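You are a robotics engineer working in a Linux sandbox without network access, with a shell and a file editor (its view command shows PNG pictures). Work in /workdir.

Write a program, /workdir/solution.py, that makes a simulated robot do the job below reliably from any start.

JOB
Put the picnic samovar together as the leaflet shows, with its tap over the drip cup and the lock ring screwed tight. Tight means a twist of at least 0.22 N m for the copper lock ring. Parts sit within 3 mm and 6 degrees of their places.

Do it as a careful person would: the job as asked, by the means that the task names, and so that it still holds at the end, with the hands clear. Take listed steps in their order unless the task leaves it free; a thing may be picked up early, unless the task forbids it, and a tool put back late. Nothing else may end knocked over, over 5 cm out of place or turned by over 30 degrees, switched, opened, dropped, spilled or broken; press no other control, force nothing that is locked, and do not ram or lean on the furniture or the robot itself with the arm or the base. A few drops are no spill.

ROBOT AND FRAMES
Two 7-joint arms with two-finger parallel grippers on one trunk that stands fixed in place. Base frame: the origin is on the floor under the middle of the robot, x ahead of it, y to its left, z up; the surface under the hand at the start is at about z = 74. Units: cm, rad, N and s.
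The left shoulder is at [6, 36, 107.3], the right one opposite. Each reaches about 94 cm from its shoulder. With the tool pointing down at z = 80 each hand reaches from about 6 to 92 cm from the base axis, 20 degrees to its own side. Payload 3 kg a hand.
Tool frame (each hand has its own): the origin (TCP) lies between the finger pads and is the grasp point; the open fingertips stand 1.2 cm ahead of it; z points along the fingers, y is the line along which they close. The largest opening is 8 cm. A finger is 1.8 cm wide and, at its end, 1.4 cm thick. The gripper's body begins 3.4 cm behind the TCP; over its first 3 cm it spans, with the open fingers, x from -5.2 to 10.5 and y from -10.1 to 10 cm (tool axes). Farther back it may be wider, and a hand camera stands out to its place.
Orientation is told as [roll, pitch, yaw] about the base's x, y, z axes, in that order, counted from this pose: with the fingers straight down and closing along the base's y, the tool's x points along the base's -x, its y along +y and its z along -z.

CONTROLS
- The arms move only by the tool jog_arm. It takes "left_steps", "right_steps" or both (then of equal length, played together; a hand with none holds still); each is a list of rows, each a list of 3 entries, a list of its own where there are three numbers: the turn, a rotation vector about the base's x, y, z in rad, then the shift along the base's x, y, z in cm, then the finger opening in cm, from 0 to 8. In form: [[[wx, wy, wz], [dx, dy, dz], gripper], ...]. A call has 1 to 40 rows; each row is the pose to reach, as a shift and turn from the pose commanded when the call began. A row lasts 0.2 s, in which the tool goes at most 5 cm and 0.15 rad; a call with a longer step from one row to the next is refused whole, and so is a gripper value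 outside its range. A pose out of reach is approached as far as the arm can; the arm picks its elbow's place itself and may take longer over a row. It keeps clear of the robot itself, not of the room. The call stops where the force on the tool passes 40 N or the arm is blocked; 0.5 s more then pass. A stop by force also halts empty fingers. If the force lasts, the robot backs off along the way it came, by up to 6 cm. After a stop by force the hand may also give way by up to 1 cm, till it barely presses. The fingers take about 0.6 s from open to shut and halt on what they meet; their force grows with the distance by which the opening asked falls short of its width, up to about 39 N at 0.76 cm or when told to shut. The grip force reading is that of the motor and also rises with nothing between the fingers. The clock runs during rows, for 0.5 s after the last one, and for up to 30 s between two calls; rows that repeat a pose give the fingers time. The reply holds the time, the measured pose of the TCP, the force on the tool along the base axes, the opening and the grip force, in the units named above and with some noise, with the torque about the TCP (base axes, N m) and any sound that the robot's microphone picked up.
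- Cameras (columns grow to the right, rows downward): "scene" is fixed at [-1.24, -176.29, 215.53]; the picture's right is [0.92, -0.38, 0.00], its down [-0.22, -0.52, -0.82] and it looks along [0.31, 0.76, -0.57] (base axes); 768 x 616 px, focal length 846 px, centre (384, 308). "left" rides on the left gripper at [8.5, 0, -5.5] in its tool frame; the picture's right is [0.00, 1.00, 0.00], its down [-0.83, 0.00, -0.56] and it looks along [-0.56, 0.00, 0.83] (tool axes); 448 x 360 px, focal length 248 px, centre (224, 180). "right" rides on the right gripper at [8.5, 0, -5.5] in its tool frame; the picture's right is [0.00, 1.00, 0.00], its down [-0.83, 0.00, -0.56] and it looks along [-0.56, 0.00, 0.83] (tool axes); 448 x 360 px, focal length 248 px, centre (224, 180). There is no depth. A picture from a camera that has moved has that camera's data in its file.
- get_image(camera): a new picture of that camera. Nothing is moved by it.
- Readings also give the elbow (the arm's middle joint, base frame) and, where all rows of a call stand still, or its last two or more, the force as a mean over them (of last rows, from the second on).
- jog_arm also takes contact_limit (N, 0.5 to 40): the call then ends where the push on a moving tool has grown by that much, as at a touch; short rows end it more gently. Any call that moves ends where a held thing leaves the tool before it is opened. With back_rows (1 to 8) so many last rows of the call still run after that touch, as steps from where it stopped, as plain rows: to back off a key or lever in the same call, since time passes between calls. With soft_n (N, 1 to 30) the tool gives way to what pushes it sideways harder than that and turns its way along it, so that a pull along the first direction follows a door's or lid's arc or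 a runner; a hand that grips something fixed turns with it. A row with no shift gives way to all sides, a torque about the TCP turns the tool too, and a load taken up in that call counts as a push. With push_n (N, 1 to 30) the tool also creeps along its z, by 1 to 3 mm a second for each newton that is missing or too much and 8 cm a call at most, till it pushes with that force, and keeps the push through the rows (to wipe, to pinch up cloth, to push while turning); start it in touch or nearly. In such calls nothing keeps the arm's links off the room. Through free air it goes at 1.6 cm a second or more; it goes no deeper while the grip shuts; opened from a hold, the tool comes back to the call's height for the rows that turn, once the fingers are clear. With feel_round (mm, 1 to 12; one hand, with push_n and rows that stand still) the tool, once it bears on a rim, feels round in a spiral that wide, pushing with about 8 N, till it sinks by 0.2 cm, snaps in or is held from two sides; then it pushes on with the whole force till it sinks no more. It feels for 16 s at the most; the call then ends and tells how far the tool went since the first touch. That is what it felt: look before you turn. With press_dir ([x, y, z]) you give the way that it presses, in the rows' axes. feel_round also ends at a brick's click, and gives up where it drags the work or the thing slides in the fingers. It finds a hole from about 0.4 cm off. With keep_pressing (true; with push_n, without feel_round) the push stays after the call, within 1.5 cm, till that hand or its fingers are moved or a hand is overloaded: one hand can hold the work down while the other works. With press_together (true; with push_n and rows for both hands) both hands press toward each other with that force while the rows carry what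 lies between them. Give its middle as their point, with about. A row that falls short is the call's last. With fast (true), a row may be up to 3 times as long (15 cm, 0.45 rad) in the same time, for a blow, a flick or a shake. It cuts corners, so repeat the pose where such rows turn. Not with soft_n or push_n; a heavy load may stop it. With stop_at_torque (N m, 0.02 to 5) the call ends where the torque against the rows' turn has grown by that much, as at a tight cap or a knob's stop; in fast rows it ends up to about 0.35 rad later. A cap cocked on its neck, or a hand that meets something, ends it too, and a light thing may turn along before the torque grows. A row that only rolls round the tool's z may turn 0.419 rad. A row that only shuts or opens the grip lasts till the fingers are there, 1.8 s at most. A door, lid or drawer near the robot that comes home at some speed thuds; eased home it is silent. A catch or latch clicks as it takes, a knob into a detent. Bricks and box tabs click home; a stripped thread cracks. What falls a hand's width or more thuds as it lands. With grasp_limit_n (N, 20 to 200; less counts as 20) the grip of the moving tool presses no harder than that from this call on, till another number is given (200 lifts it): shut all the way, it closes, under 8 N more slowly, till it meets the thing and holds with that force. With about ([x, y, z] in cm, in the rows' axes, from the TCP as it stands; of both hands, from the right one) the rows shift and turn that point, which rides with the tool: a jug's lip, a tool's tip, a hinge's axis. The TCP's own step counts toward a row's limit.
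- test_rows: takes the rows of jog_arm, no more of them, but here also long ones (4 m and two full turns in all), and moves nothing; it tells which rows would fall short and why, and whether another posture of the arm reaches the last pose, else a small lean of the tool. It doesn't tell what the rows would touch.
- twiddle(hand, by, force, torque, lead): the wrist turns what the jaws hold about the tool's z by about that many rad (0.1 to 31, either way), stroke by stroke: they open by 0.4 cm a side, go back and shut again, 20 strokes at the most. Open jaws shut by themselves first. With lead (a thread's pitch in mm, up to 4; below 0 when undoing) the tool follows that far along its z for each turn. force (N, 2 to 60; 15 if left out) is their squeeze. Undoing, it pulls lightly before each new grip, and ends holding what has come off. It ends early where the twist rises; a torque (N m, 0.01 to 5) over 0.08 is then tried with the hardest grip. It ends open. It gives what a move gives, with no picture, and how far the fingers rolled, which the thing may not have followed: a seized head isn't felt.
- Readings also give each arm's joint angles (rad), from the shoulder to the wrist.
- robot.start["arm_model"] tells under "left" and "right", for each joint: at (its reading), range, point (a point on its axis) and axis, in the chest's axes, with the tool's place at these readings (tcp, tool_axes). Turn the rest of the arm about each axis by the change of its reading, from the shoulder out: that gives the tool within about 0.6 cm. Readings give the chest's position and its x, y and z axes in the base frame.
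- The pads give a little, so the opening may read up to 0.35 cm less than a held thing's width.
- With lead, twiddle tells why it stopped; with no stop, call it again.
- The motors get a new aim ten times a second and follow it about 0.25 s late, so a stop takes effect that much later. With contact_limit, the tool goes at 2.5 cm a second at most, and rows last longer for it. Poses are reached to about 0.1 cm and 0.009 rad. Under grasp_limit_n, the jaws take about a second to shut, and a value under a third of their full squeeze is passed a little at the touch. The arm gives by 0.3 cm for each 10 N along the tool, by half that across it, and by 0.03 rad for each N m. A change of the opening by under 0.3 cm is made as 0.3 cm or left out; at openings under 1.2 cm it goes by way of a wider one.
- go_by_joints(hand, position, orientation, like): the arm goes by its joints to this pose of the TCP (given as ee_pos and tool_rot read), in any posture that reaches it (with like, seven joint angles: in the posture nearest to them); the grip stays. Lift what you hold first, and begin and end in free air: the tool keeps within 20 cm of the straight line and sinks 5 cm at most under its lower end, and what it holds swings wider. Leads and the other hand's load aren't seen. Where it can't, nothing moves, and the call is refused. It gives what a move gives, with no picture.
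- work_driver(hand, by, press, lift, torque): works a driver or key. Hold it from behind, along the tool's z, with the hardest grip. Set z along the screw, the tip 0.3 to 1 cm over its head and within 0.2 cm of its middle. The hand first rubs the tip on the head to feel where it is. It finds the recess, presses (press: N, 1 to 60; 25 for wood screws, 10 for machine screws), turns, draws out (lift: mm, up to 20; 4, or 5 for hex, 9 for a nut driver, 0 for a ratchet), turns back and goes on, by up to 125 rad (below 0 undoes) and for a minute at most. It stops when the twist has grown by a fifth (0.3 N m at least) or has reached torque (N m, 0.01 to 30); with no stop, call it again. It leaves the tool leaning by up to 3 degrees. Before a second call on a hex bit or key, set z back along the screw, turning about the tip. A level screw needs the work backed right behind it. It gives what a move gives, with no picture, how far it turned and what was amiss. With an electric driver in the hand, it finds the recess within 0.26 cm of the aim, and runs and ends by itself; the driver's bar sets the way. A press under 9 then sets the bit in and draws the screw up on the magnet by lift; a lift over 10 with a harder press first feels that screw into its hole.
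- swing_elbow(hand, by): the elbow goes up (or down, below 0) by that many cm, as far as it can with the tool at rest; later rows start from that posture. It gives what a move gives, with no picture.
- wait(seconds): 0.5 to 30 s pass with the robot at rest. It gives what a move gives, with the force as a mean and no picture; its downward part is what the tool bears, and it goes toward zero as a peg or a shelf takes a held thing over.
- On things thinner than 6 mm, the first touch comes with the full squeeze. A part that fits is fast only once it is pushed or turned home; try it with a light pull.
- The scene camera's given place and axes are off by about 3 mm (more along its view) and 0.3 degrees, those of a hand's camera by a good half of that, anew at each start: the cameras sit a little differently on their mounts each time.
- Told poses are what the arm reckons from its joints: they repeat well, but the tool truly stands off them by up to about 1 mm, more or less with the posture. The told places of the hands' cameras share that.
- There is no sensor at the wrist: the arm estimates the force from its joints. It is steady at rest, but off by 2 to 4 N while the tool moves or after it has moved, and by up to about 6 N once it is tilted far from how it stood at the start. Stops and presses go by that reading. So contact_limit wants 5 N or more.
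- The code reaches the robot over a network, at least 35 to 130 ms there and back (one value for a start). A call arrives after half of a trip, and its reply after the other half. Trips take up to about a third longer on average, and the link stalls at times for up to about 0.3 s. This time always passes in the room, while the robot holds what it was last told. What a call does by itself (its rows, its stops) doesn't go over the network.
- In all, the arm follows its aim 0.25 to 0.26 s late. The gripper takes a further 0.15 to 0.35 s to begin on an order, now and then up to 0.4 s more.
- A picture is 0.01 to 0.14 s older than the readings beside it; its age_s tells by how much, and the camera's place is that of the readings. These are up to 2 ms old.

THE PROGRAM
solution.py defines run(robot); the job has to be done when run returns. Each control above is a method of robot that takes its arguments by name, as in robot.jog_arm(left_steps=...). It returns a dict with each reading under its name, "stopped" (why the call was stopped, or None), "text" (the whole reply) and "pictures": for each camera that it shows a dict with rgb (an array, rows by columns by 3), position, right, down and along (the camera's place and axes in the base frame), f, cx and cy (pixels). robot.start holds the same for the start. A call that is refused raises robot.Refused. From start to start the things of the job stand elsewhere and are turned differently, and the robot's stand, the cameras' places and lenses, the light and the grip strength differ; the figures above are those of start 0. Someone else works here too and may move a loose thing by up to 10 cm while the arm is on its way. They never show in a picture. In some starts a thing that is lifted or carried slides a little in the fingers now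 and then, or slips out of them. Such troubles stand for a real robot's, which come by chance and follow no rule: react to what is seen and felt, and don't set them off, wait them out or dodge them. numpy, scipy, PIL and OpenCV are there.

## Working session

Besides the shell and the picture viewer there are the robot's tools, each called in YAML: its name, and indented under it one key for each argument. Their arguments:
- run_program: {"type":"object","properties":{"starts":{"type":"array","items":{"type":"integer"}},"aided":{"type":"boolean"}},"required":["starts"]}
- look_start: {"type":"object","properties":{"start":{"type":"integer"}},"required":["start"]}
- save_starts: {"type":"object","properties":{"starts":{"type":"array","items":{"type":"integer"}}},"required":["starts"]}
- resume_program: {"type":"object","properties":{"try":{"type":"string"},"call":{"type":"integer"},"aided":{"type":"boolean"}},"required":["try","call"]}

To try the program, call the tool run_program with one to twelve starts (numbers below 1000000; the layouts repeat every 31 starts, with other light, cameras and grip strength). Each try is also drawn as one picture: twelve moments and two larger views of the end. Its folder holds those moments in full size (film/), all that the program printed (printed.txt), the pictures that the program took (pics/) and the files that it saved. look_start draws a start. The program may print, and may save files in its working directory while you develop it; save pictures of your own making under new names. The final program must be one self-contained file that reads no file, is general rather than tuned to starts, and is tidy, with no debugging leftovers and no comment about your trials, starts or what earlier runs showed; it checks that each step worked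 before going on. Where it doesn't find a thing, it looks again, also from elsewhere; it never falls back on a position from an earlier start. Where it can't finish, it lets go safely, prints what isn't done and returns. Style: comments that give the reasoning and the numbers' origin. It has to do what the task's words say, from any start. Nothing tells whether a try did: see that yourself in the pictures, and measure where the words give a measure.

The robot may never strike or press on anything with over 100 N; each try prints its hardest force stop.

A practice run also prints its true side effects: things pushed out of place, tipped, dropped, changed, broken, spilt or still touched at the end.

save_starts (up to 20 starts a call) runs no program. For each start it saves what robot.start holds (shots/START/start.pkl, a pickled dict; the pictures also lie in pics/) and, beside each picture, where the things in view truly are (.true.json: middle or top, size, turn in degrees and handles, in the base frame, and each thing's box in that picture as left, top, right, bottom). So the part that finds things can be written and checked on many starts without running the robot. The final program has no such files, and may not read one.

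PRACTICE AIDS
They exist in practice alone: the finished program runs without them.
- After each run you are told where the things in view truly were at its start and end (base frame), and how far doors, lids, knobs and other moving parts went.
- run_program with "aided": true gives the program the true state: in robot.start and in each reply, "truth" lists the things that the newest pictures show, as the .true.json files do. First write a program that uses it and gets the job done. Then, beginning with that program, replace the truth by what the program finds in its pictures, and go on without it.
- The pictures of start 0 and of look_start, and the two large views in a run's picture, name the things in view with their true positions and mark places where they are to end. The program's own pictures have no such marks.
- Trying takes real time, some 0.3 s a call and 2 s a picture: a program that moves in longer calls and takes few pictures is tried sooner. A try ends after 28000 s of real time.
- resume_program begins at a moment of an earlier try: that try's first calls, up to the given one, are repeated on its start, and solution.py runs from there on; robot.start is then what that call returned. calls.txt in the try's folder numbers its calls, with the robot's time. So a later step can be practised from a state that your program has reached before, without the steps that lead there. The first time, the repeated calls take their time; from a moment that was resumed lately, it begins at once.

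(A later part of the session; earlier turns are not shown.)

run_program:
  starts: [62,63,64,65,66,67,68,69,70,71,72,73]
  aided: true

```text
start 62: the program ran to its end; ended at 874 s after 536 calls; force stops 0; side effects: none; picture: runs/037_start62/film.png
truly, at the start (base frame, cm): samovar foot middle [72.1, 0.0, 77.0], turned -93.0 degrees; ash drawer middle [63.3, -31.0, 75.6], turned -87.0 degrees; samovar tank middle [77.9, 32.2, 82.5], turned -91.0 degrees; iron grate middle [73.6, 19.8, 76.0], turned -91.0 degrees; samovar ring lid middle [82.3, -40.5, 75.9], turned -87.0 degrees; tap key middle [64.6, 20.0, 77.2], turned -91.0 degrees; brass drip cup middle [64.2, 27.0, 75.9], turned -91.0 degrees; samovar crown middle [72.4, -43.0, 76.1], turned -87.0 degrees; blue china cover middle [63.9, -43.0, 76.1], turned -87.0 degrees; blue china pot middle [76.1, -28.6, 77.5], turned -87.0 degrees; copper lock ring middle [64.1, 35.5, 75.2], turned -91.0 degrees; china teapot tray middle [73.5, -35.0, 74.7], turned -87.0 degrees; samovar tank tray middle [74.7, 28.3, 74.9], turned -91.0 degrees
truly, at the end (base frame, cm): samovar foot middle [70.5, 0.8, 77.0], turned -99.0 degrees; ash drawer middle [74.3, -1.9, 75.4], turned -99.0 degrees; samovar tank middle [72.0, 0.5, 87.1], turned -99.0 degrees; samovar ring lid middle [74.9, 0.1, 91.2], turned -66.0 degrees; tap key middle [66.4, 1.4, 84.4], turned -97.0 degrees; brass drip cup middle [64.0, 1.8, 75.7], turned -85.0 degrees; samovar crown middle [74.8, 0.1, 95.2], turned -6.0 degrees; blue china cover middle [74.8, 0.2, 102.6], turned -62.0 degrees; blue china pot middle [74.8, 0.4, 98.8], turned -99.0 degrees; copper lock ring middle [74.9, 0.1, 93.1], turned -121.0 degrees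; china teapot tray middle [73.5, -35.0, 74.7], turned -87.0 degrees; samovar tank tray middle [74.7, 28.3, 74.9], turned -91.0 degrees
the drawer slipped out of the fingers; trying again
the drawer is not where it was; trying again
the drawer slipped out of the fingers; trying again
calls 536 time 873.9 pictures 115

start 63: the program ran to its end; ended at 639 s after 354 calls; force stops 0; side effects: none; picture: runs/037_start63/film.png
truly, at the start (base frame, cm): samovar foot middle [80.5, -6.1, 77.0], turned -109.0 degrees; ash drawer middle [64.3, -38.1, 75.6], turned -82.0 degrees; samovar tank middle [76.2, 23.5, 82.5], turned -89.0 degrees; iron grate middle [72.3, 10.9, 76.0], turned -89.0 degrees; samovar ring lid middle [84.0, -46.1, 75.9], turned -82.0 degrees; tap key middle [63.3, 10.8, 77.2], turned -89.0 degrees; brass drip cup middle [62.7, 17.8, 75.9], turned -89.0 degrees; samovar crown middle [74.3, -49.4, 76.1], turned -82.0 degrees; blue china cover middle [65.9, -50.0, 76.1], turned -82.0 degrees; blue china pot middle [76.9, -34.7, 77.5], turned -82.0 degrees; copper lock ring middle [62.3, 26.3, 75.2], turned -89.0 degrees; samovar tank tray middle [73.2, 19.4, 74.9], turned -89.0 degrees; china teapot tray middle [74.8, -41.3, 74.7], turned -82.0 degrees
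truly, at the end (base frame, cm): samovar foot middle [69.8, -2.0, 77.0], turned -101.0 degrees; ash drawer middle [73.4, -5.1, 75.4], turned -101.0 degrees; samovar tank middle [71.0, -2.4, 87.1], turned -101.0 degrees; samovar ring lid middle [73.8, -2.9, 91.2], turned -62.0 degrees; tap key middle [65.4, -1.4, 84.4], turned -101.0 degrees; brass drip cup middle [63.2, -0.8, 75.7], turned -100.0 degrees; samovar crown middle [73.8, -2.8, 95.2], turned -18.0 degrees; blue china cover middle [73.8, -2.8, 102.6], turned -53.0 degrees; blue china pot middle [73.8, -2.6, 98.8], turned -100.0 degrees; copper lock ring middle [73.8, -2.9, 93.1], turned -106.0 degrees; samovar tank tray middle [73.2, 19.4, 74.9], turned -89.0 degrees; china teapot tray middle [74.8, -41.3, 74.7], turned -82.0 degrees
the lid slipped out of the fingers; trying again
calls 354 time 638.8 pictures 85

start 64: the program ran to its end; ended at 1054 s after 654 calls; force stops 1, the hardest at 50 N; side effects: none; picture: runs/037_start64/film.png
truly, at the start (base frame, cm): samovar foot middle [72.3, 0.3, 77.0], turned -91.0 degrees; ash drawer middle [65.6, -29.9, 75.6], turned -86.0 degrees; samovar tank middle [77.8, 32.0, 82.5], turned -82.0 degrees; iron grate middle [75.5, 19.0, 76.0], turned -82.0 degrees; samovar ring lid middle [84.9, -39.0, 75.9], turned -86.0 degrees; tap key middle [66.6, 17.8, 77.2], turned -82.0 degrees; brass drip cup middle [65.1, 24.6, 75.9], turned -82.0 degrees; samovar crown middle [75.0, -41.7, 76.1], turned -86.0 degrees; blue china cover middle [66.5, -41.9, 76.1], turned -86.0 degrees; blue china pot middle [78.4, -27.2, 77.5], turned -86.0 degrees; copper lock ring middle [63.6, 33.0, 75.2], turned -82.0 degrees; china teapot tray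 middle [75.9, -33.6, 74.7], turned -86.0 degrees; samovar tank tray middle [75.3, 27.6, 74.9], turned -82.0 degrees
truly, at the end (base frame, cm): samovar foot middle [70.7, 0.9, 77.0], turned -98.0 degrees; ash drawer middle [74.5, -1.9, 75.4], turned -98.0 degrees; samovar tank middle [72.0, 0.5, 87.1], turned -97.0 degrees; samovar ring lid middle [74.9, 0.2, 91.2], turned -81.0 degrees; tap key middle [66.5, 1.2, 84.4], turned -98.0 degrees; brass drip cup middle [64.1, 1.6, 75.7], turned -89.0 degrees; samovar crown middle [74.9, 0.2, 95.2], turned -3.0 degrees; blue china cover middle [74.8, 0.3, 102.6], turned -63.0 degrees; blue china pot middle [74.8, 0.4, 98.8], turned -96.0 degrees; copper lock ring middle [74.9, 0.1, 93.1], turned -117.0 degrees; china teapot tray middle [75.9, -33.6, 74.7], turned -86.0 degrees; samovar tank tray middle [75.3, 27.6, 74.9], turned -82.0 degrees
the drawer is not where it was; trying again
the pot slipped out of the fingers; trying again
the pot slipped out of the fingers; trying again
calls 654 time 1054.2 pictures 127

start 65: the program ran to its end; ended at 1195 s after 673 calls; force stops 0; side effects: none; picture: runs/037_start65/film.png
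truly, at the start (base frame, cm): samovar foot middle [79.9, 2.2, 77.0], turned -108.0 degrees; ash drawer middle [64.5, -28.9, 75.6], turned -91.0 degrees; samovar tank middle [76.3, 31.7, 82.5], turned -88.0 degrees; iron grate middle [72.8, 19.0, 76.0], turned -88.0 degrees; samovar ring lid middle [82.9, -39.7, 75.9], turned -91.0 degrees; tap key middle [63.8, 18.7, 77.2], turned -88.0 degrees; brass drip cup middle [63.0, 25.6, 75.9], turned -88.0 degrees; samovar crown middle [72.9, -41.6, 76.1], turned -91.0 degrees; blue china cover middle [64.4, -41.0, 76.1], turned -91.0 degrees; blue china pot middle [77.5, -27.4, 77.5], turned -91.0 degrees; copper lock ring middle [62.3, 34.1, 75.2], turned -88.0 degrees; samovar tank tray middle [73.4, 27.6, 74.9], turned -88.0 degrees; china teapot tray middle [74.5, -33.6, 74.7], turned -91.0 degrees
truly, at the end (base frame, cm): samovar foot middle [71.2, 3.0, 77.0], turned -101.0 degrees; ash drawer middle [74.9, 0.0, 75.4], turned -102.0 degrees; samovar tank middle [72.6, 2.7, 87.1], turned -100.0 degrees; samovar ring lid middle [75.5, 2.1, 91.2], turned -41.0 degrees; tap key middle [69.4, 3.9, 75.1], turned -4.0 degrees; brass drip cup middle [64.6, 4.2, 75.7], turned -83.0 degrees; samovar crown middle [72.9, -41.6, 76.1], turned -91.0 degrees; blue china cover middle [64.4, -41.0, 76.1], turned -91.0 degrees; blue china pot middle [77.5, -27.4, 77.5], turned -91.0 degrees; copper lock ring middle [75.5, 2.2, 93.1], turned -127.0 degrees; china teapot tray middle [74.5, -33.6, 74.7], turned -91.0 degrees; samovar tank tray middle [73.4, 27.6, 74.9], turned -88.0 degrees
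the ring slipped out of the fingers; trying again
the ring slipped out of the fingers; trying again
the key is not to be seen in its seat; trying again
the key is not to be seen in its seat; trying again
the key is not to be seen in its seat; trying again
the key is not to be seen in its seat; trying again
the key is not to be seen in its seat; trying again
the key is not to be seen in its seat; giving up
Not done: placing the crown, placing the pot, placing the cover, tightening the lock ring (the key is not to be seen in its seat)
calls 673 time 1194.5 pictures 141

start 66: the program ran to its end; ended at 713 s after 379 calls; force stops 0; side effects: none; picture: runs/037_start66/film.png
truly, at the start (base frame, cm): samovar foot middle [69.7, -4.2, 77.0], turned -91.0 degrees; ash drawer middle [64.5, -28.5, 75.6], turned -92.0 degrees; samovar tank middle [76.7, 32.5, 82.5], turned -92.0 degrees; iron grate middle [72.1, 20.2, 76.0], turned -92.0 degrees; samovar ring lid middle [82.7, -39.6, 75.9], turned -92.0 degrees; tap key middle [63.1, 20.6, 77.2], turned -92.0 degrees; brass drip cup middle [62.9, 27.6, 75.9], turned -92.0 degrees; samovar crown middle [72.6, -41.3, 76.1], turned -92.0 degrees; blue china cover middle [64.1, -40.5, 76.1], turned -92.0 degrees; blue china pot middle [77.5, -27.2, 77.5], turned -92.0 degrees; copper lock ring middle [63.0, 36.1, 75.2], turned -92.0 degrees; samovar tank tray middle [73.5, 28.6, 74.9], turned -92.0 degrees; china teapot tray middle [74.4, -33.3, 74.7], turned -92.0 degrees
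truly, at the end (base frame, cm): samovar foot middle [69.9, -1.0, 77.0], turned -99.0 degrees; ash drawer middle [73.7, -3.7, 75.4], turned -99.0 degrees; samovar tank middle [71.4, -1.1, 87.1], turned -100.0 degrees; samovar ring lid middle [74.3, -1.7, 91.2], turned -59.0 degrees; tap key middle [65.8, -0.2, 84.4], turned -99.0 degrees; brass drip cup middle [63.4, 0.0, 75.7], turned -174.0 degrees; samovar crown middle [74.3, -1.6, 95.2], turned -11.0 degrees; blue china cover middle [74.3, -1.5, 102.6], turned -71.0 degrees; blue china pot middle [74.4, -1.4, 98.8], turned -99.0 degrees; copper lock ring middle [74.3, -1.6, 93.1], turned -125.0 degrees; china teapot tray middle [74.4, -33.3, 74.7], turned -92.0 degrees
the foot is not where it was; trying again
the drawer slipped out of the fingers; trying again
calls 379 time 713.2 pictures 90

start 67: the program ran to its end; ended at 551 s after 294 calls; force stops 0; side effects: none; picture: runs/037_start67/film.png
truly, at the start (base frame, cm): samovar foot middle [71.1, -1.8, 77.0], turned -97.0 degrees; ash drawer middle [64.2, -28.2, 75.6], turned -96.0 degrees; samovar tank middle [77.4, 31.0, 82.5], turned -93.0 degrees; iron grate middle [72.6, 18.7, 76.0], turned -93.0 degrees; samovar ring lid middle [81.5, -40.7, 75.9], turned -96.0 degrees; tap key middle [63.6, 19.2, 77.2], turned -93.0 degrees; brass drip cup middle [63.5, 26.3, 75.9], turned -93.0 degrees; samovar crown middle [71.3, -41.6, 76.1], turned -96.0 degrees; blue china cover middle [62.9, -40.2, 76.1], turned -96.0 degrees; blue china pot middle [77.3, -28.0, 77.5], turned -96.0 degrees; copper lock ring middle [63.7, 34.8, 75.2], turned -93.0 degrees; china teapot tray middle [73.7, -33.8, 74.7], turned -96.0 degrees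; samovar tank tray middle [74.1, 27.2, 74.9], turned -93.0 degrees
truly, at the end (base frame, cm): samovar foot middle [71.1, -1.8, 77.0], turned -97.0 degrees; ash drawer middle [74.9, -4.4, 75.4], turned -97.0 degrees; samovar tank middle [72.4, -1.9, 87.1], turned -97.0 degrees; samovar ring lid middle [75.2, -2.3, 91.2], turned -58.0 degrees; tap key middle [66.8, -1.2, 84.4], turned -98.0 degrees; brass drip cup middle [64.4, -1.1, 75.7], turned -175.0 degrees; samovar crown middle [75.2, -2.3, 95.2], turned -13.0 degrees; blue china cover middle [75.2, -2.4, 102.6], turned -73.0 degrees; blue china pot middle [75.2, -2.1, 98.8], turned -97.0 degrees; copper lock ring middle [75.3, -2.3, 93.1], turned -122.0 degrees; china teapot tray middle [73.7, -33.8, 74.7], turned -96.0 degrees; samovar tank tray middle [74.1, 27.2, 74.9], turned -93.0 degrees
calls 294 time 551.2 pictures 72

start 68: the program ran to its end; ended at 353 s after 160 calls; force stops 0; side effects: none; picture: runs/037_start68/film.png
truly, at the start (base frame, cm): samovar foot middle [77.3, -12.2, 77.0], turned -74.0 degrees; ash drawer middle [69.5, -34.6, 75.6], turned -95.0 degrees; samovar tank middle [81.5, 28.2, 82.5], turned -88.0 degrees; iron grate middle [77.9, 15.5, 76.0], turned -88.0 degrees; samovar ring lid middle [87.1, -46.6, 75.9], turned -95.0 degrees; tap key middle [68.9, 15.1, 77.2], turned -88.0 degrees; brass drip cup middle [68.2, 22.1, 75.9], turned -88.0 degrees; samovar crown middle [76.9, -47.8, 76.1], turned -95.0 degrees; blue china cover middle [68.5, -46.6, 76.1], turned -95.0 degrees; blue china pot middle [82.6, -34.0, 77.5], turned -95.0 degrees; copper lock ring middle [67.5, 30.6, 75.2], turned -88.0 degrees; samovar tank tray middle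 [78.6, 24.0, 74.9], turned -88.0 degrees
truly, at the end (base frame, cm): samovar foot middle [86.0, -8.3, 77.0], turned -73.0 degrees; ash drawer middle [69.5, -34.6, 75.6], turned -95.0 degrees; samovar tank middle [81.5, 28.2, 82.5], turned -88.0 degrees; iron grate middle [77.9, 15.5, 76.0], turned -88.0 degrees; samovar ring lid middle [87.1, -46.6, 75.9], turned -95.0 degrees; tap key middle [68.9, 15.1, 77.2], turned -88.0 degrees; brass drip cup middle [68.2, 22.1, 75.9], turned -88.0 degrees; samovar crown middle [76.9, -47.8, 76.1], turned -95.0 degrees; blue china cover middle [68.5, -46.6, 76.1], turned -95.0 degrees; blue china pot middle [82.6, -34.0, 77.5], turned -95.0 degrees; copper lock ring middle [67.5, 30.6, 75.2], turned -88.0 degrees
the foot is not where it was; trying again
neither hand can take the foot where it lies; trying again
neither hand can take the foot where it lies; trying again
neither hand can take the foot where it lies; trying again
neither hand can take the foot where it lies; trying again
neither hand can take the foot where it lies; giving up
Not done: placing the foot, placing the cup, placing the drawer, placing the grate, placing the tank, placing the key, placing the lid, placing the ring, placing the crown, placing the pot, placing the cover, tightening the lock ring (neither hand can take the foot where it lies)
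calls 160 time 353.3 pictures 37

start 69: the program ran to its end; ended at 581 s after 315 calls; force stops 0; side effects: none; picture: runs/037_start69/film.png
truly, at the start (base frame, cm): samovar foot middle [80.9, 8.4, 77.0], turned -86.0 degrees; ash drawer middle [67.5, -26.4, 75.6], turned -89.0 degrees; samovar tank middle [81.7, 36.0, 82.5], turned -95.0 degrees; iron grate middle [76.5, 24.0, 76.0], turned -95.0 degrees; samovar ring lid middle [86.1, -36.7, 75.9], turned -89.0 degrees; tap key middle [67.6, 24.8, 77.2], turned -95.0 degrees; brass drip cup middle [67.7, 31.8, 75.9], turned -95.0 degrees; samovar crown middle [76.1, -38.8, 76.1], turned -89.0 degrees; blue china cover middle [67.6, -38.4, 76.1], turned -89.0 degrees; blue china pot middle [80.4, -24.5, 77.5], turned -89.0 degrees; copper lock ring middle [68.2, 40.3, 75.2], turned -95.0 degrees; china teapot tray middle [77.5, -30.8, 74.7], turned -89.0 degrees; samovar tank tray middle [78.3, 32.3, 74.9], turned -95.0 degrees
truly, at the end (base frame, cm): samovar foot middle [70.3, 4.6, 77.0], turned -93.0 degrees; ash drawer middle [74.4, 2.2, 75.4], turned -93.0 degrees; samovar tank middle [71.8, 4.4, 87.1], turned -93.0 degrees; samovar ring lid middle [74.7, 4.3, 91.2], turned -52.0 degrees; tap key middle [66.2, 4.7, 84.4], turned -93.0 degrees; brass drip cup middle [63.7, 4.7, 75.7], turned -157.0 degrees; samovar crown middle [74.7, 4.3, 95.2], turned 5.0 degrees; blue china cover middle [74.8, 4.2, 102.6], turned -62.0 degrees; blue china pot middle [74.8, 4.4, 98.8], turned -93.0 degrees; copper lock ring middle [74.7, 4.2, 93.1], turned -120.0 degrees; china teapot tray middle [77.5, -30.8, 74.7], turned -89.0 degrees
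calls 315 time 580.9 pictures 76

start 70: the program ran to its end; ended at 616 s after 329 calls; force stops 0; side effects: none; picture: runs/037_start70/film.png
truly, at the start (base frame, cm): samovar foot middle [68.7, 3.7, 77.0], turned -77.0 degrees; ash drawer middle [66.7, -22.4, 75.6], turned -93.0 degrees; samovar tank middle [77.5, 42.3, 82.5], turned -95.0 degrees; iron grate middle [72.4, 30.2, 76.0], turned -95.0 degrees; samovar ring lid middle [84.6, -34.0, 75.9], turned -93.0 degrees; tap key middle [63.4, 30.9, 77.2], turned -95.0 degrees; brass drip cup middle [63.5, 37.9, 75.9], turned -95.0 degrees; samovar crown middle [74.5, -35.4, 76.1], turned -93.0 degrees; blue china cover middle [66.0, -34.4, 76.1], turned -93.0 degrees; blue china pot middle [79.8, -21.5, 77.5], turned -93.0 degrees; copper lock ring middle [63.9, 46.4, 75.2], turned -95.0 degrees; china teapot tray middle [76.4, -27.5, 74.7], turned -93.0 degrees
truly, at the end (base frame, cm): samovar foot middle [68.6, 4.8, 77.0], turned -91.0 degrees; ash drawer middle [72.8, 2.5, 75.4], turned -92.0 degrees; samovar tank middle [70.1, 4.8, 87.1], turned -91.0 degrees; samovar ring lid middle [73.0, 4.8, 91.2], turned -14.0 degrees; tap key middle [64.5, 4.8, 84.4], turned -89.0 degrees; brass drip cup middle [62.0, 4.8, 75.7], turned -156.0 degrees; samovar crown middle [73.0, 4.8, 95.2], turned -125.0 degrees; blue china cover middle [73.0, 4.7, 102.6], turned -65.0 degrees; blue china pot middle [73.0, 5.0, 98.8], turned -91.0 degrees; copper lock ring middle [73.0, 4.7, 93.1], turned -148.0 degrees
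calls 329 time 615.8 pictures 77

start 71: the program ran to its end; ended at 584 s after 325 calls; force stops 0; side effects: none; picture: runs/037_start71/film.png
truly, at the start (base frame, cm): samovar foot middle [74.4, 1.3, 77.0], turned -106.0 degrees; ash drawer middle [63.9, -30.5, 75.6], turned -95.0 degrees; samovar tank middle [76.9, 32.2, 82.5], turned -84.0 degrees; iron grate middle [74.1, 19.3, 76.0], turned -84.0 degrees; samovar ring lid middle [81.3, -42.8, 75.9], turned -95.0 degrees; tap key middle [65.1, 18.4, 77.2], turned -84.0 degrees; brass drip cup middle [63.9, 25.3, 75.9], turned -84.0 degrees; samovar crown middle [71.2, -43.8, 76.1], turned -95.0 degrees; blue china cover middle [62.8, -42.5, 76.1], turned -95.0 degrees; blue china pot middle [77.0, -30.1, 77.5], turned -95.0 degrees; copper lock ring middle [62.8, 33.8, 75.2], turned -84.0 degrees; samovar tank tray middle [74.2, 27.9, 74.9], turned -84.0 degrees; china teapot tray middle [73.4, -36.0, 74.7], turned -95.0 degrees
truly, at the end (base frame, cm): samovar foot middle [71.5, 1.3, 77.0], turned -106.0 degrees; ash drawer middle [75.0, -2.0, 75.4], turned -107.0 degrees; samovar tank middle [72.9, 0.8, 87.1], turned -107.0 degrees; samovar ring lid middle [75.7, -0.1, 91.2], turned -53.0 degrees; tap key middle [67.5, 2.4, 84.4], turned -108.0 degrees; brass drip cup middle [65.0, 3.1, 75.7], turned -86.0 degrees; samovar crown middle [75.6, 0.0, 95.2], turned -71.0 degrees; blue china cover middle [75.6, 0.0, 102.6], turned -72.0 degrees; blue china pot middle [75.6, 0.3, 98.8], turned -106.0 degrees; copper lock ring middle [75.7, 0.0, 93.1], turned -121.0 degrees; samovar tank tray middle [74.2, 27.9, 74.9], turned -84.0 degrees; china teapot tray middle [73.4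, -36.0, 74.7], turned -95.0 degrees
calls 325 time 584.4 pictures 76

start 72: the program ran to its end; ended at 909 s after 498 calls; force stops 0; side effects: none; picture: runs/037_start72/film.png
truly, at the start (base frame, cm): samovar foot middle [76.3, 1.7, 77.0], turned -60.0 degrees; ash drawer middle [69.1, -24.3, 75.6], turned -83.0 degrees; samovar tank middle [83.0, 36.0, 82.5], turned -97.0 degrees; iron grate middle [77.3, 24.1, 76.0], turned -97.0 degrees; samovar ring lid middle [88.7, -32.6, 75.9], turned -83.0 degrees; tap key middle [68.4, 25.3, 77.2], turned -97.0 degrees; brass drip cup middle [68.8, 32.3, 75.9], turned -97.0 degrees; samovar crown middle [79.0, -35.8, 76.1], turned -83.0 degrees; blue china cover middle [70.5, -36.3, 76.1], turned -83.0 degrees; blue china pot middle [81.8, -21.1, 77.5], turned -83.0 degrees; copper lock ring middle [69.6, 40.8, 75.2], turned -97.0 degrees; china teapot tray middle [79.6, -27.7, 74.7], turned -83.0 degrees; samovar tank tray middle [79.4, 32.4, 74.9], turned -97.0 degrees
truly, at the end (base frame, cm): samovar foot middle [71.5, 2.2, 77.0], turned -88.0 degrees; ash drawer middle [75.7, 0.1, 75.4], turned -88.0 degrees; samovar tank middle [73.0, 2.2, 87.1], turned -88.0 degrees; samovar ring lid middle [76.0, 2.2, 91.2], turned -27.0 degrees; tap key middle [67.4, 2.0, 84.4], turned -87.0 degrees; brass drip cup middle [64.8, 2.0, 75.7], turned -170.0 degrees; samovar crown middle [76.0, 2.2, 95.2], turned -108.0 degrees; blue china cover middle [75.9, 2.3, 102.6], turned -51.0 degrees; blue china pot middle [76.0, 2.4, 98.8], turned -88.0 degrees; copper lock ring middle [75.9, 2.3, 93.1], turned -131.0 degrees
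the drawer is not where it was; trying again
the tank slipped out of the fingers; trying again
the ring slipped out of the fingers; trying again
calls 498 time 908.8 pictures 119

start 73: the program ran to its end; ended at 884 s after 500 calls; force stops 0; side effects: none; picture: runs/037_start73/film.png
truly, at the start (base frame, cm): samovar foot middle [69.6, -5.1, 77.0], turned -115.0 degrees; ash drawer middle [63.1, -27.9, 75.6], turned -86.0 degrees; samovar tank middle [77.7, 29.1, 82.5], turned -91.0 degrees; iron grate middle [73.3, 16.7, 76.0], turned -91.0 degrees; samovar ring lid middle [82.2, -37.2, 75.9], turned -86.0 degrees; tap key middle [64.3, 16.9, 77.2], turned -91.0 degrees; brass drip cup middle [64.0, 24.0, 75.9], turned -91.0 degrees; samovar crown middle [72.4, -39.9, 76.1], turned -86.0 degrees; blue china cover middle [63.9, -39.9, 76.1], turned -86.0 degrees; blue china pot middle [76.0, -25.4, 77.5], turned -86.0 degrees; copper lock ring middle [63.9, 32.5, 75.2], turned -91.0 degrees; china teapot tray middle [73.4, -31.8, 74.7], turned -86.0 degrees; samovar tank tray middle [74.5, 25.2, 74.9], turned -91.0 degrees
truly, at the end (base frame, cm): samovar foot middle [69.7, 1.3, 77.0], turned -98.0 degrees; ash drawer middle [73.6, -1.5, 75.4], turned -97.0 degrees; samovar tank middle [71.0, 1.0, 87.1], turned -98.0 degrees; samovar ring lid middle [73.9, 0.6, 91.2], turned -54.0 degrees; tap key middle [71.1, 8.5, 74.7], turned -176.0 degrees; brass drip cup middle [62.9, 2.0, 75.7], turned -77.0 degrees; samovar crown middle [73.9, 0.7, 95.2], turned -13.0 degrees; blue china cover middle [73.8, 0.8, 102.6], turned -64.0 degrees; blue china pot middle [73.9, 0.9, 98.8], turned -97.0 degrees; copper lock ring middle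 [73.9, 0.6, 93.1], turned -122.0 degrees; china teapot tray middle [73.4, -31.8, 74.7], turned -86.0 degrees; samovar tank tray middle [74.5, 25.2, 74.9], turned -91.0 degrees
the key is not where it was; trying again
the pot slipped out of the fingers; trying again
calls 500 time 883.5 pictures 112
```

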